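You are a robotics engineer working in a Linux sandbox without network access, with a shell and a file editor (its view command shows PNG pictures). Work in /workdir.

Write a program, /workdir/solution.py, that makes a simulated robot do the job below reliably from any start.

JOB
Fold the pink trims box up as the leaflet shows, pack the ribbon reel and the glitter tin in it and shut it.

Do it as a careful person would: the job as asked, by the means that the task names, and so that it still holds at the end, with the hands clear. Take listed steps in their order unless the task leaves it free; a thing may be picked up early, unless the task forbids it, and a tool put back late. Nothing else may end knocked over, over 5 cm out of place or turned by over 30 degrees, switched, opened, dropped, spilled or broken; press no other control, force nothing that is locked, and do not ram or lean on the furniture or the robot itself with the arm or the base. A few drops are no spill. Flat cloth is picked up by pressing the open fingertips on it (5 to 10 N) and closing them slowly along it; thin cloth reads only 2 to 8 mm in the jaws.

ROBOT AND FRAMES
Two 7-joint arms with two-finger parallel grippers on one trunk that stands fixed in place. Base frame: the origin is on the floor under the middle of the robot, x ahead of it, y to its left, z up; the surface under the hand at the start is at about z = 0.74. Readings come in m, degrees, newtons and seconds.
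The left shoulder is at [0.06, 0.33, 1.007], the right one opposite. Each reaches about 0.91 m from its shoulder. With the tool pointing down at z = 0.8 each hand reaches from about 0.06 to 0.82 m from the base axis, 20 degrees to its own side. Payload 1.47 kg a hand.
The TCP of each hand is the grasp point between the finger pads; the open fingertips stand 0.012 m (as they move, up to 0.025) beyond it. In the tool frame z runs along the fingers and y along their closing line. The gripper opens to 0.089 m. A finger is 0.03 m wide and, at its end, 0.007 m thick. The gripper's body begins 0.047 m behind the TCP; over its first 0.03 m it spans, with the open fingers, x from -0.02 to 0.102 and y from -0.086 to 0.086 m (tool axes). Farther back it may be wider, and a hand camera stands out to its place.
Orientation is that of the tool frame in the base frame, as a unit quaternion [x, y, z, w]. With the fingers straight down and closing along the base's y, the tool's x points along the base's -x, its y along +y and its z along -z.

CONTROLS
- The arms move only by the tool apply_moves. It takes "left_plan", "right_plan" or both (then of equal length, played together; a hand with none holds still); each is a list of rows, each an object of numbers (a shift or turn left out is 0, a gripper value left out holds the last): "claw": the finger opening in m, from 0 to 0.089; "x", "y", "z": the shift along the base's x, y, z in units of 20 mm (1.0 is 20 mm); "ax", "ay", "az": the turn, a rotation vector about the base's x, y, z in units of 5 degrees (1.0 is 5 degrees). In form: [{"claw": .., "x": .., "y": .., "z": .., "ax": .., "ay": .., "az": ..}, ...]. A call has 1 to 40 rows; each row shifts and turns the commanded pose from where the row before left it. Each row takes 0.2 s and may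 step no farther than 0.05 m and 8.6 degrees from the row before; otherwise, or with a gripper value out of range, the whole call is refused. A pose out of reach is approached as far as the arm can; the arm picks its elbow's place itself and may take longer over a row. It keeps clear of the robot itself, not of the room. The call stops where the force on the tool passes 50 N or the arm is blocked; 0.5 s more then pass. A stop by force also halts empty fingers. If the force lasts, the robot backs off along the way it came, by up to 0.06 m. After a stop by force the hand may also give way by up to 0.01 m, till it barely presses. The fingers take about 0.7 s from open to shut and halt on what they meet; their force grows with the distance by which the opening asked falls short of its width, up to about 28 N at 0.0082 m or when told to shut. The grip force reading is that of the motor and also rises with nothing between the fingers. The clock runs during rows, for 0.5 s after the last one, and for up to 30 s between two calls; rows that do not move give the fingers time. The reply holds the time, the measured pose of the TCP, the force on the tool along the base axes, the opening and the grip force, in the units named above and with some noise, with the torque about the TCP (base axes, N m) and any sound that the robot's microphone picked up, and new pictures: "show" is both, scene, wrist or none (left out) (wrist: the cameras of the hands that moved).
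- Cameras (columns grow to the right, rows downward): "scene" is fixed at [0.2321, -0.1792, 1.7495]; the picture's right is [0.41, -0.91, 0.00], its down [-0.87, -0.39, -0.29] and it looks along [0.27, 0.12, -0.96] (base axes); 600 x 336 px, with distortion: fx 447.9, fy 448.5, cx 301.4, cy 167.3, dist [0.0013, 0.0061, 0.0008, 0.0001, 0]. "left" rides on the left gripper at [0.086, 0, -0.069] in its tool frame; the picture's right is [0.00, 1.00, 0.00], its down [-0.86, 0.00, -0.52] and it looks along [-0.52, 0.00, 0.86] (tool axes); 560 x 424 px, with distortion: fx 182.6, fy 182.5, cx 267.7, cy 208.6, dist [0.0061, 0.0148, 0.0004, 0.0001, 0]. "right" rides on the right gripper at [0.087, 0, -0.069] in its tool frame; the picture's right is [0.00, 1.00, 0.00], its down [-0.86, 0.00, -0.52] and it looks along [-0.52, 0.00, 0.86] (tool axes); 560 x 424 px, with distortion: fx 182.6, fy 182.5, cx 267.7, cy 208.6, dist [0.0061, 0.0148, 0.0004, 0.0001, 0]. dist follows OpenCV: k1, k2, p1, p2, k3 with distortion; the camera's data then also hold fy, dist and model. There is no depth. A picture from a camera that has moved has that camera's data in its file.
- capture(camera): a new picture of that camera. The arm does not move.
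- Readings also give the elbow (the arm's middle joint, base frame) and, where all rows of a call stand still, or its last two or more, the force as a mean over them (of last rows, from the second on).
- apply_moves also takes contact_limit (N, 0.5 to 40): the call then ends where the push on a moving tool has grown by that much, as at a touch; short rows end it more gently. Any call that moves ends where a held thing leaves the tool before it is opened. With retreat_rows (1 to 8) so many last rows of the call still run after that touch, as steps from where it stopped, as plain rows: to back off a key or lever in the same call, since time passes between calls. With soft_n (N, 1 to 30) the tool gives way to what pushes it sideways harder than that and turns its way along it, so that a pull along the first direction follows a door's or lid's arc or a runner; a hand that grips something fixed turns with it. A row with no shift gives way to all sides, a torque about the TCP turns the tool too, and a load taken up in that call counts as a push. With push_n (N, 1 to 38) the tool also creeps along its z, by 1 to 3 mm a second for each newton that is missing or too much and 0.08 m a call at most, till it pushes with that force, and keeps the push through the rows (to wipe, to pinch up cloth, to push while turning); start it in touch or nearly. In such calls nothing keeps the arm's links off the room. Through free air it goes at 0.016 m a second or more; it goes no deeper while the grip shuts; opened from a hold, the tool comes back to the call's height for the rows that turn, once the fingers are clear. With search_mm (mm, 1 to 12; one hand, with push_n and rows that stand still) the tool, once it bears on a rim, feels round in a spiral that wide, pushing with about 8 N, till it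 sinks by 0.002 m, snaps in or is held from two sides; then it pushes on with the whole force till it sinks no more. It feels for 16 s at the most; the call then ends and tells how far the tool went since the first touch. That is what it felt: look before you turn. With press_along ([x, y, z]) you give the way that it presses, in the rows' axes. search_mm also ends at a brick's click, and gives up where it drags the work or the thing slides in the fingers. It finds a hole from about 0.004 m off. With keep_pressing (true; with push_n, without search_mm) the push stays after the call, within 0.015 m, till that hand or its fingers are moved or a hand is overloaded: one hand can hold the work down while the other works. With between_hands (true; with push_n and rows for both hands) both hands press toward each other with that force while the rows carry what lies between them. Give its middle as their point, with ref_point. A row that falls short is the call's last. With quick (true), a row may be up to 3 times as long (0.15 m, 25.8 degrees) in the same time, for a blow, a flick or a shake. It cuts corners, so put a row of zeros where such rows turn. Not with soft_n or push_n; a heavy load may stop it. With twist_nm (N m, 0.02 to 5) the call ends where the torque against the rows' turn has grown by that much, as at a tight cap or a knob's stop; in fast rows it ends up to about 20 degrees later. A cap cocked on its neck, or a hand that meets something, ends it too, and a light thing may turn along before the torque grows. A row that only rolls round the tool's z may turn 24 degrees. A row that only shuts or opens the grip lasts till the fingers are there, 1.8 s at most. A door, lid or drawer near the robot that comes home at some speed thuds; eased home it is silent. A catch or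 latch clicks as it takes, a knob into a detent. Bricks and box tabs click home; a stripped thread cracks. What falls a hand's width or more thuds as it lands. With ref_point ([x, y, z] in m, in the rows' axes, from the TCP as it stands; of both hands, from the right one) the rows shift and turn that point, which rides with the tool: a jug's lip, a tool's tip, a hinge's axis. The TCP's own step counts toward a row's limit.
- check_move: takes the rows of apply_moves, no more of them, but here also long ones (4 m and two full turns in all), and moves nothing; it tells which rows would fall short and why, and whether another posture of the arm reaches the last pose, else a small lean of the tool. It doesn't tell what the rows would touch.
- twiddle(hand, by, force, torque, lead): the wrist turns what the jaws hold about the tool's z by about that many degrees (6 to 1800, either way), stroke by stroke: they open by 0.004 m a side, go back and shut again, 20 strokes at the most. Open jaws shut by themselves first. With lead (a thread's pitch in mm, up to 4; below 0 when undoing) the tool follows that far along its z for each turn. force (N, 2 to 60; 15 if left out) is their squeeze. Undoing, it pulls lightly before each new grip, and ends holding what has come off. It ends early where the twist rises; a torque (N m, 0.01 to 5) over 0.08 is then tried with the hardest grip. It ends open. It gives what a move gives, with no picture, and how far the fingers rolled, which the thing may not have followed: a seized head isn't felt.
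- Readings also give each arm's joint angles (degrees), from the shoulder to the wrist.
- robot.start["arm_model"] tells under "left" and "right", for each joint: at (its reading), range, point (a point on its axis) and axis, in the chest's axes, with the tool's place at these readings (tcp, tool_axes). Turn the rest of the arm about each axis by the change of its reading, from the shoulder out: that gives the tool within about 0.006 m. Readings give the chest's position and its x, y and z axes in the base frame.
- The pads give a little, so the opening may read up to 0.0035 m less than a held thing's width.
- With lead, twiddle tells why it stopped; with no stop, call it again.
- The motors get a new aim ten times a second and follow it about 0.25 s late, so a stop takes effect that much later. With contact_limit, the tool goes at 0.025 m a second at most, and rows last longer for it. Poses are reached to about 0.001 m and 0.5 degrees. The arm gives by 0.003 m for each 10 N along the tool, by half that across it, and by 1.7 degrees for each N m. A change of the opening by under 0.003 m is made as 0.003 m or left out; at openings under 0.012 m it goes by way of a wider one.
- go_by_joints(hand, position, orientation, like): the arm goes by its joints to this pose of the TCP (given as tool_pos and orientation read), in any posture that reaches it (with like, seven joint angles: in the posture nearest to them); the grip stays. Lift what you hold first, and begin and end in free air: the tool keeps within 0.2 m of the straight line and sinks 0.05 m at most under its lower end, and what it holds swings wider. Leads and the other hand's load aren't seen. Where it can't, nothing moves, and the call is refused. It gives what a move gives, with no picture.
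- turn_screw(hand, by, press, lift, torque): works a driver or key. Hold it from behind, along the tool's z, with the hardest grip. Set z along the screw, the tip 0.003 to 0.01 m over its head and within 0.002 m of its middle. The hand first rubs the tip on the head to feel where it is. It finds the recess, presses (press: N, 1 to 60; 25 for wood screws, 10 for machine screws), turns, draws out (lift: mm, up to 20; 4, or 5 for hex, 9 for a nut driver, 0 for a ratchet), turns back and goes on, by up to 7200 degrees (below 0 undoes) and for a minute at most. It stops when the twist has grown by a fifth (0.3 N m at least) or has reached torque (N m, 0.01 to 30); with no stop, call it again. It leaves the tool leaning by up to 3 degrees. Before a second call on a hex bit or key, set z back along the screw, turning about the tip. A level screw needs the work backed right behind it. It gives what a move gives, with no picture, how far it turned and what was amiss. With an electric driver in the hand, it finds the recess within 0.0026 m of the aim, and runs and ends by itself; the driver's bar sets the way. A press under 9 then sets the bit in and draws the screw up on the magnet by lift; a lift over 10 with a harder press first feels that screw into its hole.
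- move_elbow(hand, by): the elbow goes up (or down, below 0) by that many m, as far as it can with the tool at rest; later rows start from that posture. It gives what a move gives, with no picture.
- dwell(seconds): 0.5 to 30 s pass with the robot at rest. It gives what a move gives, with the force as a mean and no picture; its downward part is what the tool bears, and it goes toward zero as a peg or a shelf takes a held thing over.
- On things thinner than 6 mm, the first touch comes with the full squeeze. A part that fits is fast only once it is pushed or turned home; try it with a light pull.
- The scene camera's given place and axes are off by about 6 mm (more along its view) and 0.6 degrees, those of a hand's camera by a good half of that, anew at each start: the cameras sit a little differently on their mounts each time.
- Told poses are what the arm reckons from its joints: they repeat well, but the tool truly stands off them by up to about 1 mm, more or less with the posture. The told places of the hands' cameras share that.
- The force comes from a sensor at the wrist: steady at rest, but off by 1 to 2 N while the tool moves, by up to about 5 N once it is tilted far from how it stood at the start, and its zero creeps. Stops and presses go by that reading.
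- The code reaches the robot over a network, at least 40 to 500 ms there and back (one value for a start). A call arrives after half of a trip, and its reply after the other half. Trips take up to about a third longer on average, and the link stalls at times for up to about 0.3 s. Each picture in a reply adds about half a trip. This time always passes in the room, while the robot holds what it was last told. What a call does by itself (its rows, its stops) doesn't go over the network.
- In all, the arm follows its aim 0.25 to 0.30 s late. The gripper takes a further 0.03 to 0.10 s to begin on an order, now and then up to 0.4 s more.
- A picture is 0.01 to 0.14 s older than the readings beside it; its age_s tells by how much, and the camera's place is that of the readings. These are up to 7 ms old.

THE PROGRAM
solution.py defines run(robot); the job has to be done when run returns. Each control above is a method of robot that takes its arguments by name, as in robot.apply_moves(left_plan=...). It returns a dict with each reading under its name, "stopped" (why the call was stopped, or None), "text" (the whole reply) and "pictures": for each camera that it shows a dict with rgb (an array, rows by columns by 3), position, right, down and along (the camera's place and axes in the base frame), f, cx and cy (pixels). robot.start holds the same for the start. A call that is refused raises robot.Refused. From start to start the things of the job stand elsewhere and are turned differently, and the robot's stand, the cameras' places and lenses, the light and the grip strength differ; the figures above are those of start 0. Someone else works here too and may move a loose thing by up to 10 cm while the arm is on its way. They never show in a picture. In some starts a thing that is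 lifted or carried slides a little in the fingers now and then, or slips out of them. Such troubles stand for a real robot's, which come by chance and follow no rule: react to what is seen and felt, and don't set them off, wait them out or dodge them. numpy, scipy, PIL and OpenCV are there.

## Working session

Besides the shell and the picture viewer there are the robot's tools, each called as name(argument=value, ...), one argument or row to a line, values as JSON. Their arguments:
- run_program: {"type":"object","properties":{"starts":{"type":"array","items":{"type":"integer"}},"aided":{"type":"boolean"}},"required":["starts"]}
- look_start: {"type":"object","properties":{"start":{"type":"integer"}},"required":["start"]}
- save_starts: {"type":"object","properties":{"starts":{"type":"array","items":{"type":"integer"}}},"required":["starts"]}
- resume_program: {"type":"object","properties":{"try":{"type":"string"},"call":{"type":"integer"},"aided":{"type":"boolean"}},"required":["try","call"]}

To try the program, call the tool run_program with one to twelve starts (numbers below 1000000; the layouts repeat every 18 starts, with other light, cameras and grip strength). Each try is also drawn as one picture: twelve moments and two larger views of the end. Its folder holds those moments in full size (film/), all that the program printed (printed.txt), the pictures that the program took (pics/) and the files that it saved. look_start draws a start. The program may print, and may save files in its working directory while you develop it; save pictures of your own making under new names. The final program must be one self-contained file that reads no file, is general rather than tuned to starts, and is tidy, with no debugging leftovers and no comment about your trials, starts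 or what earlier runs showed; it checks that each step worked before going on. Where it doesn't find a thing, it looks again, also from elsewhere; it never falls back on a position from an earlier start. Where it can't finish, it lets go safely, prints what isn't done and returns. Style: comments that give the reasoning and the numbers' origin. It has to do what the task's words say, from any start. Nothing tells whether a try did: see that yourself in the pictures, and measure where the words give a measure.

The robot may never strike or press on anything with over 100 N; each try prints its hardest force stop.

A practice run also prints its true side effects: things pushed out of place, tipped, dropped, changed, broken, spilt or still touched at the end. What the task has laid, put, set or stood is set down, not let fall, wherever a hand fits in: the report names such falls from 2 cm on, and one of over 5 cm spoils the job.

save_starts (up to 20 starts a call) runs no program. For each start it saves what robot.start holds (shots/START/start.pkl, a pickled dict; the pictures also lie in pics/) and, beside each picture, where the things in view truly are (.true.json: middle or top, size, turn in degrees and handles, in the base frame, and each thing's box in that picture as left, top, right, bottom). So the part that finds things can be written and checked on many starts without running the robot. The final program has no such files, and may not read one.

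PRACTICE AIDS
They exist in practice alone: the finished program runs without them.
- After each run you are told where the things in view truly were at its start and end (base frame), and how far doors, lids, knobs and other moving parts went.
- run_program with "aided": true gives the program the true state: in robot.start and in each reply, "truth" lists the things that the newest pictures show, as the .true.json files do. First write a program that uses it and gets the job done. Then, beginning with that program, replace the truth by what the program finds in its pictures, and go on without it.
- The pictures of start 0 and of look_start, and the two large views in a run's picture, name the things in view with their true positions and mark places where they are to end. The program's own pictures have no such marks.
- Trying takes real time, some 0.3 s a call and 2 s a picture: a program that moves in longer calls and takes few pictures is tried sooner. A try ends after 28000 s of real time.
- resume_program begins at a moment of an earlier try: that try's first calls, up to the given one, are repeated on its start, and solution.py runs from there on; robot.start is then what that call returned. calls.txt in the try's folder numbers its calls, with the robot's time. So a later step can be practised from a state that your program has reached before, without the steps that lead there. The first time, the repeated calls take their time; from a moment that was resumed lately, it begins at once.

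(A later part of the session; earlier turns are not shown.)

```bash
cd /workdir && ls && wc -l src/*.py && cat solution.py && cat src/g_job.py
```

```text
__pycache__
m.png
mont.py
old
ops.py
pics
runs
shots
solution.py
src
src_062
src_066
src_075
src_077
start0
tmp
vis.py
xl.py
   191 src/a_geom.py
   108 src/b_arm.py
   404 src/b_sight.py
   152 src/c_rig.py
   158 src/d_plan.py
   107 src/devlog.py
   193 src/e_moves.py
   332 src/f_bench.py
   395 src/g_job.py
  2040 total
import sys; sys.path.insert(0,'/workdir/src')
from g_job import *
Dev.tries=6

import glob
Dev.resume=('077_start308',int(sorted(glob.glob('/workdir/runs/077_start308/state/*'))[-1][-7:-4])); Dev.offset=Dev.offset2=[0,7,0]; Dev.tries=2
_run=run
def run(robot):
    _run(robot)
    for _ in range(6): robot.dwell(seconds=30)
    print(ANGLES(tdict(robot.capture(camera='scene')['truth'])))
from f_bench import *

# ---------------------------------------------------------------------------------------
# The leaflet's steps. A crease springs back by about half of the most that it was bent; by
# 42% if it is kept there for 5 s, and by 40% after 20 s. So panels are bent too far and kept so.

WALL_MIDDLE = -68 * V  # of the rolled front wall
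CREASED = {"front wall": 50, "wall top": 56, "inner wall": 38}
SHUT = {"back wall": 88, "lid": 90, "lid flap": 90, "left lid wing": 90, "right lid wing": 90,
        "left back ear": 90, "right back ear": 90}


def lever(edge, points):
    """A handicap for holding where the push on an edge would turn the box about the hold."""
    return 0.1 * np.abs(np.cross(points - edge.hinge, edge.out)[:, 2])


def edge_options(hinges, out, length, peak, extra=lambda edge: [], alone=0):
    """The ways of lifting an edge at one of several places."""
    along = np.cross(Z, out)
    edges = [Edge(np.array(hinge), out, length, a * along, c * along)
             for hinge, a, c in product(hinges, (1, -1), (1, -1))]
    return [Option([edge.beside(-5, 0), *edge.under(5, 0)[:2], raised(edge.carrying(45), 70),
                    *map(edge.carrying, np.linspace(30, peak, 3)), *extra(edge)], edge, 0, alone)
            for edge in edges]


class Job(Bench):
    def expect(self, name, hoped):
        self.outcomes = [{name: angle} for angle in (hoped, *range(0, hoped - 10, 10))]

    def lift(self, hand, edge, now, peak, load, overhang=0):
        """Get a finger under an edge that stands at the angle `now`, and carry it up to `peak`.
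        Raised card may lean out over the edge by `overhang`."""
        first = np.degrees(np.arcsin(15 / edge.length))
        if now > first:
            start = edge.carrying(now)
            start = start._replace(p=start.p + 20 * edge.out)
            self.go(hand, [self.hover(start), start, *edge.arc(now, peak)])
            return
        self.go(hand, [edge.beside(-8 - overhang, 55)])
        if self.go(hand, [edge.beside(-8 - overhang, 8), edge.beside(-8, 8)], contact_limit=6):
            raise Miss("the finger met something on its way down")
        # The arm's reckoning is good to 1 mm, a third of the card, so the table is felt for.
        free = self.rig.force(hand)
        for z in (0.3, -0.4, -1.1, -1.8):
            self.go(hand, [edge.beside(-6, z)])
            touch = (self.rig.force(hand) - free)[2]
            if touch > 0.8:
                z += (touch - 0.5) / 3.3  # the arm gives 1 mm for 3.3 N along the tool
                break
        else:
            z = -0.5  # this edge lies beyond the table's
        depth = usual = 1.5 + load / 1.6  # and 1 mm for 1.6 N across it
        for _ in range(4):
            self.go(hand, [edge.beside(depth, z)])
            push = (self.rig.force(hand) - free) @ self.box.R @ edge.out
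            if push > load - 1.2:
                break
            depth += (load - push) / 1.6
        else:
            raise Miss("the finger found no edge to lift")
        # An edge that is felt much farther in than it was seen tells where the box really is.
        error = max(0, depth - usual - 2)
        SAY('felt %.1f' % (depth - usual))  #DEV
        self.box = Place(*self.box.to_room(-error * edge.out)[:2], self.box.yaw)
        self.go(hand, edge.under(depth - error, z) + edge.arc(first, peak))

    def ease_off(self, hand, edge, peak, last):
        """Let a panel back slowly, for a sudden release undoes some of the crease."""
        self.go(hand, [edge.carrying(angle, 2) for angle in np.arange(peak - 12, last - 12, -12)])

    def fold_side(self, side):
        name, out = named(side) + " side", side * U
        holds = self.presses([(-side * u, v, CARD) for u in (0, 30) for v in (-40, 0, 40)], [{name: 90}, {name: 130}])
        hinges = [SIDE_HINGE * out + v * V for v in (-25, 25)]
        hand, edge = self.set_up(edge_options(hinges, out, SIDE_EDGE - SIDE_HINGE, 130), holds, lever)
        self.expect(name, 77)
        self.lift(hand, edge, self.angle(name), 130, 5.5)  # beyond 135 degrees the ears jam
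        self.rig.wait(12)
        self.ease_off(hand, edge, 130, 60)

    def fold_a_side(self):
        """The first side is the one nearer to the robot, unless that keeps failing."""
        self.fold_side(np.sign(cos(self.box.yaw)) * (1 if self.attempt % 3 == 2 else -1))

    def fold_ear(self, side, end):
        """Front ears must stay short of 90 degrees, to leave room for the inner wall. Back ears
        must reach it, or they stand out over the back wall and wedge it down."""
        name = f"{named(side)} {'back' if end > 0 else 'front'} ear"
        peak = 164 if end > 0 else 142
        holds = self.pinches([side], [(-end * v, 28) for v in (15, 30)], -end * V, (20, 32, 44))
        leans = [(U, 0), *((heading(angle), 20) for angle in range(0, 360, 45))]
        works = [Option([ear_way(side, end, R, angle) for angle in (-25, 60, peak)], R, 0.4 * tilt)
                 for (toward, tilt), camera in product(leans, range(0, 360, 45))
                 for R in [lean(toward, tilt) @ upright(heading(camera))]]
        hand, R = self.set_up(works, holds)
        self.expect(name, round(0.57 * peak))
        self.go(hand, [ear_way(side, end, R, angle) for angle in np.linspace(-25, peak, 11)])
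        self.rig.wait(4)
        self.go(hand, [ear_way(side, end, R, angle) for angle in np.linspace(peak - 15, 60, 6)])

    def braces(self):
        """Holds that stand a side upright, so that the front wall stops against it."""
        return self.pinches((1, -1), [(0, 26), (18, 26)], V, (20, 32, 44), [{"front wall": 90}])

    def raise_front_wall(self):
        hinges = [u * U - WALL_HINGE * V for u in (-15, 15)]
        hand, edge = self.set_up(edge_options(hinges, -V, FRONT_EDGE - WALL_HINGE, 90), self.braces(), lever)
        self.expect("front wall", 40)
        self.lift(hand, edge, self.angle("front wall"), 90, 4)
        self.ease_off(hand, edge, 90, 30)

    def roll_inner_wall(self):
        """Over the last 20 degrees the tabs scrape along the base, which takes 20 N. That would
        push the box out of the other hand's hold, so the jaws squeeze the two walls together."""
        opening = roof_ways if self.angle("wall top") + self.angle("inner wall") > 45 else creasing_ways
        # The path keeps 3 mm to the front: too far back, the finger slips off the inner wall's edge.
        works = [Option(ways[::3], (ways, camera, slant), 0.3 * abs(slant[1]) + 0.05 * abs(slant[0]))
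                 for camera, slant in product((U, -U), product((-35, 0, 35), (-12, 0, 12)))
                 for ways in [aside(opening(camera, self.angles) + closing_ways(camera), *slant, v=-3)]]
        hand, (ways, camera, slant) = self.set_up(works, self.braces())
        self.outcomes = [ROLLED, *({"front wall": wall, "wall top": top, "inner wall": inner} for wall in (35, 50, 65)
                                   for top, inner in ((0, 0), (25, 8), (54, 15), (54, 38), (12, 60)))]
        if Dev.offset is not None:  #DEV
            self.box = Place(*tplace(Dev.new).to_room(Dev.offset)[:2], tplace(Dev.new).yaw); SAY('OFFSET', Dev.offset)  #DEV
        if Dev.slow:  #DEV
            for way in ways:  #DEV
                self.go(hand, [way], show="wrist")  #DEV
            ways = ways[-1:]  #DEV
        self.go(hand, ways[:-4], show="wrist")
        if self.go(hand, ways[-4:], contact_limit=20, show="wrist"):
            raise Miss("the fingers landed on the wall")
        self.squeeze_home(hand, camera, slant)

    def squeeze_home(self, hand, camera, slant=(0, 0)):
        """Squeeze the walls together, afresh if friction stalls them. Then go up and press on
        the wall's top; the tabs click home at about 8 N."""
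        for tries_left in (3, 2, 1, 0):
            self.go(hand, aside([astride(camera, 27), astride(camera, 0, 4)], *slant))
            self.rig.shift(hand, 0, 0, rows=6, show="wrist")
            width = self.rig.pose(hand).width
            if width < 3 * CARD + 4:
                break
            if width > 30 or not tries_left:  # that wide, the inner wall butts against the pad
                self.rig.shift(hand, 0, 70)
                raise Miss("the inner wall did not come home")
            self.go(hand, aside([astride(camera, 35, 4)], *slant))
        *over, down = aside([tips_at(WALL_MIDDLE + z * Z, upright(camera), width, 3)
                             for z, width in ((8, 30), (80, 30), (80, 0), (64, 0), (42, 0))], *slant)
        self.go(hand, over)
        self.go(hand, [down], contact_limit=14, show="wrist")

    def seat_tabs(self):
        """Only for tabs that did not click when the wall was rolled over."""
        def over(camera):
            return tips_at(WALL_MIDDLE + 10 * Z, upright(camera), 44)

        hand, camera = self.set_up([Option([over(camera)], camera) for camera in (U, -U)])
        self.outcomes = [ROLLED, CREASED]
        if self.go(hand, [over(camera)], contact_limit=5):
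            raise Miss("the fingers met the wall on their way down")
        self.squeeze_home(hand, camera)

    def fold_on_lid(self, name, hinges, length, points, peak, extra=lambda edge: []):
        """Lift a panel of the lid, which is pressed down meanwhile or it would come up too."""
        holds = self.presses(points, [{name: angle} for angle in (90, 130, 170)])
        hand, edge = self.set_up(edge_options(hinges, PANELS[name].out, length, peak, extra), holds, lever, 25)
        self.expect(name, 77)
        self.lift(hand, edge, self.angle(name), peak, 6.5)
        return hand, edge

    def fold_wing(self, side):
        """A wing that leans out at all would land on top of the side, so it is bent right over."""
        name = named(side) + " lid wing"
        hand, edge = self.fold_on_lid(
            name, [side * WING_HINGE * U + 208 * V], WING_EDGE - WING_HINGE,
            [(-side * u, v, CARD) for u in (15, 40) for v in (160, 190, 220)], 120,
            lambda edge: [edge.changing_over()[1], edge.pressing(174, 5)])
        self.expect(name, 95)
        self.ease_off(hand, edge, 120, 50)
        self.go(hand, edge.changing_over())
        self.go(hand, [*(edge.pressing(angle, 15) for angle in (60, 85, 110, 135)), edge.pressing(148),
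                       edge.pressing(161, 5), edge.pressing(174, 5), raised(edge.pressing(174, 5), -3)])
        self.rig.wait(2.5)
        self.go(hand, [edge.pressing(angle) for angle in (150, 130, 110, 95, 80, 65)])

    def fold_flap(self):
        """The flap is left leaning out: only its friction on the front wall keeps the lid shut."""
        hand, edge = self.fold_on_lid("lid flap", [FLAP_HINGE * V], FLAP_EDGE - FLAP_HINGE,
                                      [(u, v, CARD) for u in (-25, 0, 25) for v in (150, 175)], 130)
        self.rig.wait(10)
        self.ease_off(hand, edge, 130, 60)

    # -- packing

    def in_box(self, points):
        return (np.abs(self.box.from_room(points)[:, :2]) < [SIDE_HINGE - 15, WALL_HINGE - 15]).all(1)

    def contents(self):
        """Where the last survey shows things inside the box: those that were set down there, and
        those that were not and so have fallen in. One that stands on its edge scores only half."""
        if not self.views:  #DEV
            self.survey()  #DEV
        spots = find_discs(self.views[-1], self.box, self.angles, CARD, self.in_box, 0.35)
        FOUND_DISCS('packed', spots, self.views[-1:])  #DEV
        spots = self.box.from_room(np.reshape(spots, (-1, 3)))
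        set_down = gaps(spots[:, None], 0, self.stowed) < 20
        return spots[set_down], spots[~set_down]

    def floor_at(self, spot):
        """The height of what a thing lies on at a spot."""
        if (np.abs(self.board.from_room(spot)[:2]) < np.add(BOARD_HALF, 20)).all():
            return BOARD_TOP
        return CARD if chart_at(self.box.from_room(spot)) else 0

    def outside(self, views):
        """The next thing to be packed, and how many there are left."""
        spots = find_discs(views[-1], self.box, self.angles, BOARD_TOP, lambda points: ~self.in_box(points))
        FOUND_DISCS('loose', spots, views[-1:])  #DEV
        return spots and spots[0], len(spots)

    def pack(self, name):
        """A thing that has fallen into the box is taken up again and set down properly, unless
        the fingers keep failing to get round it there."""
        packed, fallen = self.contents()
        if len(fallen) and self.attempt > 3:
            self.stowed.append(fallen[0])
        elif len(fallen):
            self.stow(name, self.box.to_room(fallen[0]), np.vstack([packed, fallen[1:]]), DISC_WIDTH + 16)
        else:
            spot = self.seek(name, self.outside, 1, [self.look_at(self.board, [U, -U], 260)])
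            self.note_board(self.board, 0)
            self.stow(name, spot, packed, DISC_WIDTH + 26)

    def stow(self, name, spot, others, wide):
        """Take a thing from a spot in the room and set it down in the box, beside the `others`."""
        def gripping(point, R, width):
            """The fingertips come to 3 mm above the thing's foot as they close on it."""
            return tips_at(point + 3 * Z, R, DISC_WIDTH)._replace(width=width)

        floor = self.floor_at(spot)
        source = self.box.from_room(spot + floor * Z)
        # The far half is filled first, so that nothing is carried over what lies in the box already.
        goals = np.array([(np.copysign(1, source[0]) * u, 2, CARD) for u in (-36, 36, -56, 56)])
        goal = goals[np.minimum(gaps(goals[:, None], 0, others), DISC_WIDTH + 12).argmax()]
        tight, loose = DISC_WIDTH - 11, DISC_WIDTH + 14
        solid = np.vstack([self.raised_card([]), *(ring(DISC_WIDTH / 2, DISC_HEIGHT) + each for each in others)])
        options = []
        for R in map(upright, map(heading, range(0, 360, 30))):
            take, put = gripping(source, R, wide), gripping(goal, R, loose)
            gap = gaps(hand_balls(*zip(take[:3], put[:3])), HAND_RADII, solid).min()
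            # In the box there is most room for fingers that close from front to back.
            options.append(Option([take, self.hover(put), put], R, 8 * abs(R[1, 0]) + max(0, 10 - 3 * gap)))
        work = self.plan(options, movable=False).work
        self.planner.withdraw(self.top())
        self.planner.enter(self.box, work)
        hand, R = work.hand, work.option.detail
        view = self.rig.view(hand)
        spots = find_discs(view, self.box, self.angles, floor, lambda points: np.linalg.norm(points - spot, axis=1) < 20)
        FOUND_DISCS('close', spots, [view])  #DEV
        if spots:
            source = self.box.from_room(spots[0] + floor * Z)
        elif self.attempt % 2 == 0:  # seen there a second time, it is only hidden from here
            raise Miss(f"the {name} is not where it was")

        self.go(hand, [raised(gripping(source, R, wide), WALL_HEIGHT)])
        if self.go(hand, [gripping(source, R, wide)], contact_limit=5):
            raise Miss("the fingers met something on their way down")
        self.rig.shift(hand, 0, tight)
        if abs(self.rig.pose(hand).width - DISC_WIDTH) > 6:
            self.rig.shift(hand, 0, wide)
            raise Miss(f"the fingers did not close on the {name}")
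        # The thing may slide in the grip, by 15 mm before it would be out. Until the box has been
        # seen under it, the place for it is where it came from.
        self.carrying = hand, self.box.carry(raised(gripping(source, R, tight), 16))
        self.go(hand, [raised(gripping(point, R, tight), 16 + WALL_HEIGHT - point[2]) for point in (source, goal)],
                holding=True)
        self.glance(hand)
        self.carrying = hand, self.box.carry(raised(gripping(goal, R, tight), 16))
        self.put_down()
        self.stowed.append(goal)

    # -- shutting

    def lid_slope(self):
        return self.angle("back wall") + self.angle("lid")

    def expect_lid(self):
        self.outcomes = [SHUT, *({**SHUT, "back wall": wall, "lid": lid} for wall, lid in ((85, 84), (82, 80))),
                         *({"back wall": wall, "lid": lid, "lid flap": flap} for flap in (77, 40)
                           for wall, lid in product(range(0, 80, 12), (0, 18, 36, 54)))]

    def tuck_lid(self):
        """Swing the lid over and tuck its flap in behind the front wall."""
        wall, lid = self.angle("back wall"), self.angle("lid")
        holds = self.pinches((1, -1), [(-18, 32)], -V, (44, 49), [{"back wall": 90, "lid": a} for a in (0, 25, 40)])
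        works = edge_options([WALL_HINGE * V], V, FLAP_HINGE + CARD / 2 - WALL_HINGE, 90, lambda edge: [
            swing_way(edge.camera, 90, 40), tuck_way(edge.camera, 46, 60), tuck_way(edge.camera, 46),
            tuck_way(edge.camera, 73), *(lid_way(edge.camera, angle, 112, 25) for angle in (80, 93))], alone=3)
        hand, edge = self.set_up(works, holds)
        camera, holder = edge.camera, other(hand)
        if Dev.offset is not None:  #DEV
            self.box = Place(*tplace(Dev.new).to_room(Dev.offset)[:2], tplace(Dev.new).yaw); SAY('OFFSET', Dev.offset)  #DEV
        self.expect_lid()
        if wall > 25:
            ways = [swing_way(camera, angle, lid) for angle in np.linspace(wall, 90, 5)]
            start = ways[0]._replace(p=ways[0].p + 35 * V)
            self.go(hand, [self.hover(start), start, *ways])
        else:
            self.lift(hand, edge, wall + 0.7 * lid, 90, 4, overhang=6 + 45 * cos(self.angle("lid flap")))
        self.go(hand, [swing_way(camera, 90, angle) for angle in (15, 30, 38, 46) if angle > lid - 5], show="wrist")
        views, lifted = [self.rig.view(name) for name in ("scene", hand)], {"back wall": 90, "lid": 46}
        if likeliest(views, self.box, self.angles, [lifted, {"back wall": 10, "lid": 10}]) != lifted:
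            raise Miss("the lid did not come up")
        if Dev.offset2 is not None:  #DEV
            self.box = Place(*tplace(Dev.new).to_room(Dev.offset2)[:2], tplace(Dev.new).yaw); SAY('OFFSET', Dev.offset2)  #DEV
        SAY('lid up', LAST['scores'] - LAST['scores'][0])  #DEV
        self.go(hand, [lid_way(camera, 46, radius, tilt) for radius, tilt in ((107, 0), (101, -14))], show="wrist")
        self.go(hand, [tuck_way(camera, 46, flap) for flap in (50, 65, 80, 95, 112, 130)], show="wrist")

        # From here on the holding hand would be in the lid's way.
        self.rig.shift(holder, 0, 24)
        self.pinching = None
        self.rig.shift(holder, -70 * self.rig.pose(holder).R[:, 2])
        self.rig.strive(holder, self.box.R @ [0, -120, 40])
        self.planner.withdraw(100, keep=hand)

        flap = 138 + 5 * min(self.attempt, 2)  # no more than needed, for it costs the flap's spring
        self.go(hand, [tuck_way(camera, angle, flap - 4) for angle in (52, 58)], show="wrist")
        if self.go(hand, [tuck_way(camera, angle, flap) for angle in (64, 69, 74)], contact_limit=7, show="wrist"):
            raise Miss("the flap or a wing landed on a wall")
        self.go(hand, [lid_way(camera, 76, 100, 12, width, 1) for width in (45, 55, 65, 75, OPEN)], show="wrist")
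        return hand, camera

    def shut_lid(self):
        """The box has no catch. The lid stays down only if it is kept there until its two
        creases have lost most of their spring, which takes about a minute."""
        if self.attempt % 2 and self.angle("back wall") < 25:
            for side in (1, -1):
                self.fold_ear(side, 1)
                self.survey()
        if self.lid_slope() < 160:
            hand, camera = self.tuck_lid()
        else:
            hand, camera = self.set_up([Option([lid_way(camera, angle, 112, 25) for angle in (66, 92)], camera)
                                        for camera in (U, -U)], movable=False)
            self.expect_lid()
            self.go(hand, [lid_way(camera, angle, 112, 25) for angle in (66, 73)])
        if self.go(hand, [lid_way(camera, angle, 112, 25) for angle in (80, 84, 87)], contact_limit=12, show="wrist"):
            raise Miss("the lid met something on its way down")
        self.go(hand, [lid_way(camera, angle, 112, 25) for angle in (90, 93)], show="wrist")
        self.rig.wait(75)
        self.go(hand, [lid_way(camera, angle, 112, 25, rows=6) for angle in range(90, 79, -2)], show="wrist")

    def steps(self):
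        """The steps in the leaflet's order: what each is, how to see that it is done, how to do it."""
        def up(name, least):
            return lambda: self.angle(name) >= least

        sides = [(side, named(side)) for side in (1, -1)]
        steps = [("find the box", lambda: self.box, self.look_round),
                 ("fold up a side", self.raised_sides, self.fold_a_side)]
        steps += [(f"fold up the {word} side", up(f"{word} side", 60), partial(self.fold_side, side))
                  for side, word in sides]
        steps += [(f"fold in the {word} {which} ear", up(f"{word} {which} ear", 60), partial(self.fold_ear, side, end))
                  for (side, word), (end, which) in product(sides, ((-1, "front"), (1, "back")))]
        steps += [("raise the front wall", up("front wall", 25), self.raise_front_wall),
                  ("roll the inner wall over", lambda: is_rolled(self.angles), self.roll_inner_wall),
                  ("press the tabs into their slots", lambda: self.rig.clicks >= 2, self.seat_tabs)]
        steps += [(f"fold up the {word} lid wing", up(f"{word} lid wing", 85), partial(self.fold_wing, side))
                  for side, word in sides]
        steps += [("fold up the lid flap", up("lid flap", 60), self.fold_flap)]
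        steps += [("pack the ribbon reel", lambda: len(self.contents()[0]) > 0, partial(self.pack, "ribbon reel")),
                  ("pack the glitter tin", lambda: len(self.contents()[0]) > 1, partial(self.pack, "glitter tin"))]
        return steps + [("shut the lid", lambda: self.lid_slope() > 172.5, self.shut_lid)]


def run(robot):
    job = Job(robot)
    job = make(Job, robot)  #DEV
    steps = job.steps()
    steps = steps[Dev.first(steps):]  #DEV
    try:
        while steps:
            job.until(*steps[0])
            steps.pop(0)
        print("The box is folded, packed and shut.")
    except (GiveUp, robot.Refused) as reason:
        print(f"Stopped: {reason}. Not done: {'; '.join(what for what, _, _ in steps)}.")
    try:
        job.let_go()
    except (Miss, robot.Refused) as reason:
        print(f"The hands could not be sent away: {reason}.")
    END(job)  #DEV
```

```bash
cd /workdir && cat src/e_moves.py src/c_rig.py
```

```text
from d_plan import *

# ---------------------------------------------------------------------------------------
# The hands' paths, in the box frame. An open finger folds inward under a push on its back
# or its end, so card is pushed either with a pad or with both fingers shut together.


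class Edge(namedtuple("Edge", "hinge out length along camera")):
    """A free edge, `length` out from its crease, as one finger of an open hand lifts it.
    `along` is the way of that finger's rear corner, `camera` the side of the hand's camera."""

    def scooping(self, corner, depth, z, tilt, roll, yaw, rows):
        """The pad's front (-1) or rear (1) corner, `depth` in from the edge and z above the table."""
        sense = np.cross(self.out, self.along) @ Z
        R = turn(Z, yaw * sense) @ lean(self.out, tilt) @ lean(self.along, roll) @ upright(self.camera)
        point = self.hinge + (self.length - depth) * self.out + 15 * corner * self.along + z * Z
        return pad_at(point, R, OPEN, self.out, rows, corner * self.along)

    def beside(self, depth, z):
        """The pad faces the edge, with its front corner lowest and nearest."""
        return self.scooping(-1, depth, z, 6, -3, -5, 3)

    def under(self, depth, z):
        """Card that lies flat offers no gap. But pressed against the edge, the front corner
        lifts it by friction as the finger rolls; the rear corner stays on the table, is then
        turned in under the lifted edge, and takes it on its leaning pad."""
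        return [self.scooping(-1, depth, z + 30 * sin(14), 13, 14, -5, 3),
                self.scooping(1, depth + 1, z + 1.3, 22, 14, 3, 2),
                self.scooping(1, depth + 2.5, z + 4, 25, 7, 2, 2)]

    def point(self, angle, radius):
        """A point on the panel's outer face when it stands at an angle."""
        return (self.hinge + self.out * (radius * cos(angle) + CARD / 2 * sin(angle))
                + Z * (CARD / 2 + radius * sin(angle) - CARD / 2 * cos(angle)))

    def carrying(self, angle, rows=1):
        """The pad leans 25 degrees under the edge, with its end a little below it, and keeps
        3 mm of push in hand for the give of the arm."""
        slope = max(angle, 65)
        inset = min(1, 0.3 + angle / 45) * (6 + 0.06 * self.length)
        end = self.point(angle, self.length) - inset * (cos(slope) * self.out + sin(slope) * Z) - 3 * self.out
        return pad_at(end, lean(self.out, 25) @ upright(self.camera), OPEN, self.out, rows)

    def arc(self, first, last):
        """From the first angle to the last: in steps of 8 mm while the edge is low, then longer."""
        angles = [first]
        while angles[-1] < last:
            step = np.degrees(8 / self.length) if len(angles) < 5 else min(12, np.degrees(28 / self.length))
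            angles.append(min(last, angles[-1] + step))
        return [self.carrying(angle) for angle in angles]

    def pressing(self, angle, tilt=10, rows=2):
        """The shut fingers on the outer face, 9 mm from the edge."""
        return tips_at(self.point(angle, self.length - 9), lean(self.out, tilt) @ upright(self.camera), 0, rows)

    def changing_over(self):
        """From carrying the edge, up and round to the outside of it with the fingers shut."""
        outside = self.pressing(35, 15)
        outside = outside._replace(p=outside.p + 14 * self.out)
        return [raised(self.carrying(45), 45), raised(outside, 50)._replace(rows=5), outside]


def ear_way(side, end, R, angle, rows=2):
    """Shut fingers against an ear that is folded in by an angle, 38 mm from its crease."""
    along = end * V * cos(angle) - side * U * sin(angle)
    normal = side * U * cos(angle) + end * V * sin(angle)
    # The two fingers together are 30 by 22 mm across, and their last 32 mm are beside the ear.
    clear = CARD / 2 + np.abs(normal @ R) @ [15, 11, 16]
    middle = [side * SIDE_HINGE, end * EAR_HINGE, 38] + 38 * along + clear * normal
    return tips_at(middle + 16 * R[:, 2], R, 0, rows)


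def on_front_wall(angle, radius):
    return Edge(-WALL_HINGE * V, -V, 0, U, U).point(angle, radius)


def on_inner_wall(angle, radius=40):
    """A point on the inner wall, bent by an angle from the upright front wall. The 7 mm of
    the wall's top take the first 80% of the bend."""
    top = min(90, 0.8 * angle)
    return np.array([0, -WALL_HINGE + 7.2 * sin(top) + radius * sin(angle) - CARD / 2 * cos(angle),
                     WALL_HEIGHT + 1 + 7.2 * cos(top) + radius * cos(angle) + CARD / 2 * sin(angle)])


def jaws_at(front, rear, camera, rows=2):
    """The ends of the two pads at two points, the one before the other."""
    span = rear - front
    R = lean(-V, np.degrees(np.arctan2(span[2], span[1]))) @ upright(camera)
    return tips_at((front + rear) / 2, R, np.linalg.norm(span), rows)


def creasing_ways(camera, angles):
    """Shut fingers push the straight front wall upright, and take the inner wall over the ears.
    Let go, all would spring back; so the rear finger stays on the inner wall while the front
    one opens, passes over the top and comes down before the front wall."""
    def behind(edge, depth, gap=-3):
        R = lean(-V, 20) @ upright(camera)
        return tips_at(edge + depth * R[:, 2] - (11 + gap) * np.cross(R[:, 2], -U), R, 0, 2)

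    def shut(point, angle, tilt):
        # The shut fingers are 10 mm thick at their end, and 22 mm from 6 mm above it.
        facing = np.array([0, -cos(angle), sin(angle)])
        clear = max(5 * abs(cos(angle + tilt)), 11 * abs(cos(angle + tilt)) - 6 * abs(sin(angle + tilt)))
        return tips_at(point + clear * facing, lean(-V, tilt) @ upright(camera), 0, 2)

    # The fingers reach well below the edge and then rise faster than it, so that their friction
    # pulls the wall straight. A push along the wall would buckle it at the wrong crease.
    R, shift = fold(angles)["inner wall"]
    edge = R @ (-FRONT_EDGE * V) + shift
    slope = np.degrees(np.arctan2(edge[2], -edge[1] - WALL_HINGE))
    ways = [behind(edge, 29, 11)]
    ways += [behind(on_front_wall(angle, FRONT_EDGE - WALL_HINGE), depth)
             for angle, depth in zip(np.linspace(min(slope, 60), 65, 3), (29, 25, 21))]
    ways += [shut(on_front_wall(angle, 94), angle - 90, tilt) for angle, tilt in ((76, 20), (90, 10))]
    ways += [shut(on_inner_wall(angle, 39), angle, tilt) for angle, tilt in (
        (25, 5), (50, 5), (70, 0), (90, 0), (105, 0), (120, 0), (135, -4), (150, -8), (150, -8), (135, -12), (122, -17), (110, -22))]
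    return ways + [pad_at(on_inner_wall(110, 37), lean(-V, tilt) @ upright(camera), width, V, 2) for tilt, width in (
        (-22, 14), (-22, 26), (-22, 38), (-22, 50), (-20, 60), (-5, 60), (10, 60), (25, 58))]


def roof_ways(camera, angles):
    """For a wall that was creased before and stands like a roof: the open hand comes over its
    ridge and stands it upright with the front pad."""
    wall = np.clip(angles["front wall"], 30, 85)
    R = lean(-V, 40) @ upright(camera)
    start = pad_at(on_front_wall(wall, 36) - 12 * (cos(40) * V + sin(40) * Z), R, OPEN, -V)
    ways = [start._replace(p=start.p - 45 * R[:, 2]), start]
    ways += [pad_at(on_front_wall(angle, 38), R, OPEN, -V, 4) for angle in np.linspace(wall, 90, 4)]
    return ways + [jaws_at(on_front_wall(90, low), on_inner_wall(angle), camera, 8)
                   for angle, low in ((55, 26), (80, 20), (100, 13))]


def closing_ways(camera):
    """The jaws close the two walls like a book."""
    return [*(jaws_at(on_front_wall(90, low), on_inner_wall(angle, radius), camera, 3)
              for angle, radius, low in ((112, 39, 12), (124, 41, 9), (136, 44, 5))), astride(camera, 35, 3)]


def astride(camera, width, rows=2):
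    """The jaws round the foot of the rolled wall, 2.5 mm above the base; the front pad stays at
    the wall, whose three layers (wall, ears, inner wall) stop them."""
    front = on_front_wall(90, CARD + 1)
    return jaws_at(front, front + max(width, 3 * CARD) * V, camera, rows)._replace(width=width)


def aside(ways, u, tilt, v=0):
    """The same poses shifted by u and v, leaning along the front wall about a corner of the tips."""
    return [tips_at(way.p + tip_reach(way.width) * way.R[:, 2] + [u, v, 15 * abs(sin(tilt))],
                    lean(U, tilt) @ way.R, way.width, way.rows) for way in ways]


def on_lid(angle, radius, depth=-CARD / 2, wall=90):
    """A point `radius` from the lid's crease and `depth` under it, with the back wall at `wall`."""
    slope = wall + angle
    return np.array([0, WALL_HINGE + WALL_HEIGHT * cos(wall) + radius * cos(slope) - depth * sin(slope),
                     CARD / 2 + WALL_HEIGHT * sin(wall) + radius * sin(slope) + depth * cos(slope)])


def lid_way(camera, angle, radius, tilt, width=OPEN, rows=2, wall=90):
    """The rear finger's pad on the outside of the lid, the hand leaning to the front."""
    return pad_at(on_lid(angle, radius, wall=wall), lean(-V, tilt) @ upright(camera), width, V, rows)


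def swing_way(camera, wall, angle):
    """That pad near the edge of a lid that is still steep. The hand leans with the lid, so
    that the other finger stays off the flap."""
    return lid_way(camera, angle, 119, np.clip((wall + angle) / 2 - 55, -25, 10), wall=wall)


def tuck_way(camera, angle, flap=138):
    """One pad on the lid and the other on its flap, about equally far from the crease so that
    the card does not slip out. From 100 degrees on the flap passes inside the front wall; the
    rest allows for the give of the pads, and for 2.6 degrees for each mm that the box is off."""
    radius = np.interp(flap, (60, 95, 128), (36, 33, 28))
    return jaws_at(on_lid(angle, 134.5 + radius * cos(flap), radius * sin(flap)), on_lid(angle, 101), camera)


def pressing_poses(points):
    """Poses of a shut hand whose fingertips rest on the given points, leaning every way."""
    for point, tilt, toward, camera in product(points, (20, 32, 44), range(0, 360, 30), range(0, 360, 45)):
        R = lean(heading(toward), tilt) @ upright(heading(camera))
        # The two shut fingertips make a face of 30 by 10 mm, which touches with its lowest corner.
        low = R @ [-15 * np.sign(R[2, 0].round(3)), -5 * np.sign(R[2, 1].round(3)), 0]
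        yield tips_at(point - low, R, 0), point, tilt


def view_way(target, side, tilt, height):
    """A hand's camera above a target, to the given side of it. The fingers hide what lies more
    than 40 degrees ahead of straight down and the picture ends 18 degrees behind, so the target
    is put 15 degrees ahead."""
    R = lean(side, tilt) @ upright(side)
    eye = target + height * Z + side * height * np.tan(np.radians(15 + tilt))
    return Way(eye - R @ CAMERA_MOUNT, R, OPEN)
from b_sight import *

# ---------------------------------------------------------------------------------------
# Moving the hands.

ROW_KEYS = ("x", "y", "z", "ax", "ay", "az")
SHIFT_UNIT, TURN_UNIT = 20.0, 5.0


class Rig:
    """The robot in room coordinates, with a record of the poses last asked of it."""

    def __init__(self, robot):
        self.robot = robot
        self.reading = robot.start
        self.arms = {hand: Arm(robot.start, hand) for hand in HANDS}
        self.aim = {hand: self.pose(hand) for hand in HANDS}
        self.cameras = {}
        self.clicks = 0

    def pose(self, hand):
        p = np.array(self.reading[hand + "_tool_pos"]) * 1000 - TABLE * Z
        R = Rotation.from_quat(self.reading[hand + "_orientation"]).as_matrix()
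        return Way(p, R, float(np.clip(self.reading[hand + "_width"] * 1000, 0, OPEN)))

    def force(self, hand):
        return np.array(self.reading[hand + "_wrist_force"])

    def joints(self, hand):
        return np.array(self.reading[hand + "_joint angles"])

    def note(self, reading):
        self.reading = reading
        self.clicks += sum(line.count("click") for line in reading["text"].splitlines() if "heard" in line)

    def view(self, name, picture=None):
        picture = picture or self.robot.capture(camera=name)["pictures"][name]
        if name not in self.cameras:
            self.cameras[name] = Camera(name, picture)
        balls = [np.column_stack([self.arms[hand].balls(self.joints(hand), self.pose(hand).width)[0], ARM_RADII])
                 for hand in HANDS]
        return View(self.cameras[name], picture, np.vstack(balls))

    def rows(self, hand, ways, step, swing):
        """Rows through the poses, each with the number of the pose it leads to. The robot keeps
        two decimals, so the rows are rounded here and what is lost is carried on to the next."""
        p, R, width = self.aim[hand][:3]
        rows = []
        for number, way in enumerate(ways):
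            p0, R0 = p, R
            spin = Rotation.from_matrix(way.R @ R0.T).as_rotvec(degrees=True)
            count = int(max(way.rows, np.ceil(np.linalg.norm(way.p - p0) / step),
                            np.ceil(np.linalg.norm(spin) / swing)))
            for part in np.arange(1, count + 1) / count:
                goal = Rotation.from_rotvec(spin * part, degrees=True) * Rotation.from_matrix(R0 @ R.T)
                shift = np.round((p0 + (way.p - p0) * part - p) / SHIFT_UNIT, 2)
                twist = np.round(goal.as_rotvec(degrees=True) / TURN_UNIT, 2)
                p = p + shift * SHIFT_UNIT
                R = Rotation.from_rotvec(twist * TURN_UNIT, degrees=True).as_matrix() @ R
                row = dict(zip(ROW_KEYS, map(float, [*shift, *twist])))
                if abs(way.width - width) > 0.6:
                    row["claw"] = round(float(np.clip(way.width, 0, OPEN)) / 1000, 4)
                rows.append((row, number))
            width = way.width
        return rows, Way(p, R, width)

    def move(self, hand, ways, step=35, swing=8, holding=False, **options):
        """Take a hand through poses. Tells whether a touch that was asked for ended the move;
        any other stop is a Miss."""
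        for _ in range(12):
            rows, end = self.rows(hand, ways, step, swing)
            for first in range(0, len(rows), 40):
                plan = [row for row, _ in rows[first:first + 40]]
                self.note(self.robot.apply_moves(**{hand + "_plan": plan}, **options))
                LOG(self, hand, end, options)  #DEV
                text = self.reading["text"]
                if self.reading["stopped"] or "out of reach" in text:
                    break
            else:
                # A hand that presses finds its own depth.
                self.aim[hand] = self.pose(hand)._replace(width=end.width) if "push_n" in options else end
                return False
            self.aim[hand] = self.pose(hand)
            if "as much as was asked" in text:
                self.aim[hand] = self.aim[hand]._replace(width=end.width)
                return True
            # Card that pries at empty fingers passes for a held thing that is lost again.
            row = re.search(r"stopped in row (\d+)", text)
            if holding or "left the tool" not in text or not row:
                break
            ways = ways[rows[min(first + int(row[1]), len(rows)) - 1][1]:]
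        raise Miss(f"the {hand} hand was stopped: {self.reading['stopped'] or 'out of reach'}")

    def shift(self, hand, by, width=None, rows=1, **options):
        aim = self.aim[hand]
        return self.move(hand, [Way(aim.p + by, aim.R, aim.width if width is None else width, rows)], **options)

    def strive(self, hand, by):
        """Shift a hand as far as its arm reaches. Tells whether that was all the way."""
        try:
            self.shift(hand, by)
        except Miss:
            if self.reading["stopped"]:
                raise
            return False
        return True

    def jump(self, hand, way, joints):
        """Go to a pose by the joints, in the given posture."""
        try:
            self.note(self.robot.go_by_joints(
                hand=hand, position=[float(v) for v in (way.p + TABLE * Z) / 1000],
                orientation=[float(v) for v in Rotation.from_matrix(way.R).as_quat()],
                like=[float(v) for v in joints]))
        except self.robot.Refused as refusal:
            raise Miss(f"the {hand} arm found no way: {refusal}") from None
        LOG(self, hand, way, {'like': joints})  #DEV
        if self.reading["stopped"]:
            self.aim[hand] = self.pose(hand)
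            raise Miss(f"the {hand} arm was stopped: {self.reading['stopped']}")
        self.aim[hand] = way._replace(width=self.aim[hand].width)

    def wait(self, seconds):
        for part in np.diff(np.append(np.arange(0, seconds, 30), seconds)):
            self.note(self.robot.dwell(seconds=float(part)))

#DEV
class Dev:
    n=0; job=None; loud=False; tag=''; truth={}; new={}; file=None
np.set_printoptions(precision=1,suppress=True,linewidth=200)
def SAY(*a):
    if Dev.file is None: Dev.file=open('dev.txt','w',buffering=1)
    print('#%d'%Dev.n,*a,file=Dev.file)
def ANGLES(T=None):
    T=Dev.new if T is None else T
    ab=lambda n:''.join(w[0] for w in n.split()).upper() if ' ' in n else n
    b=T.get('')
    return ' '.join('%s=%.0f'%(ab(n),q['now']) for n,q in sorted(T.items()) if abs(q.get('now',0))>0.9)+(' tilt%d'%b['tilt'] if b and b.get('tilt') else '')
def LOG(rig,hand,end,options):
    r=rig.reading
    ex=[l for l in r['text'].split('\n') if not l.startswith(('time','left_','right_','chest','left joints allow','right joints allow','stops so far'))]
    w=rig.pose(hand); B=Dev.job.box if Dev.job and Dev.job.box else Place(0,0,0)
    o='  %s tip%s e%s F%s w%.0f'%(hand[0],B.from_room(w.p+w.R[:,2]*tip_reach(w.width)),(w.p-end.p)@B.R,rig.force(hand)@B.R,w.width)
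    open('joints.txt','a').write('%d %s %s %s\n'%(Dev.n,hand,'J' if 'like' in options else 'M',' '.join(map(str,rig.joints(hand)))))
    if 'like' in options:
        d=np.abs(options['like']-rig.joints(hand)).max()
        o='  %s jump %s'%(hand[0],rig.joints(hand).round().astype(int))+(' LIKE %s'%np.round(options['like']).astype(int) if d>25 else '')
    if 'show' in options:
        import devlog; t=devlog.tplace(Dev.new)
        o+=' '+ANGLES()+(' box%s'%B.from_room([t.x,t.y,0])[:2] if t else '')
    if ex: o+=' :: '+' '.join(ex).replace('the force on the tool changed by as much as was asked; the commanded pose now lies on the row\'s line, as far along as the tool got','TOUCH')[:200]
    SAY(o)
```

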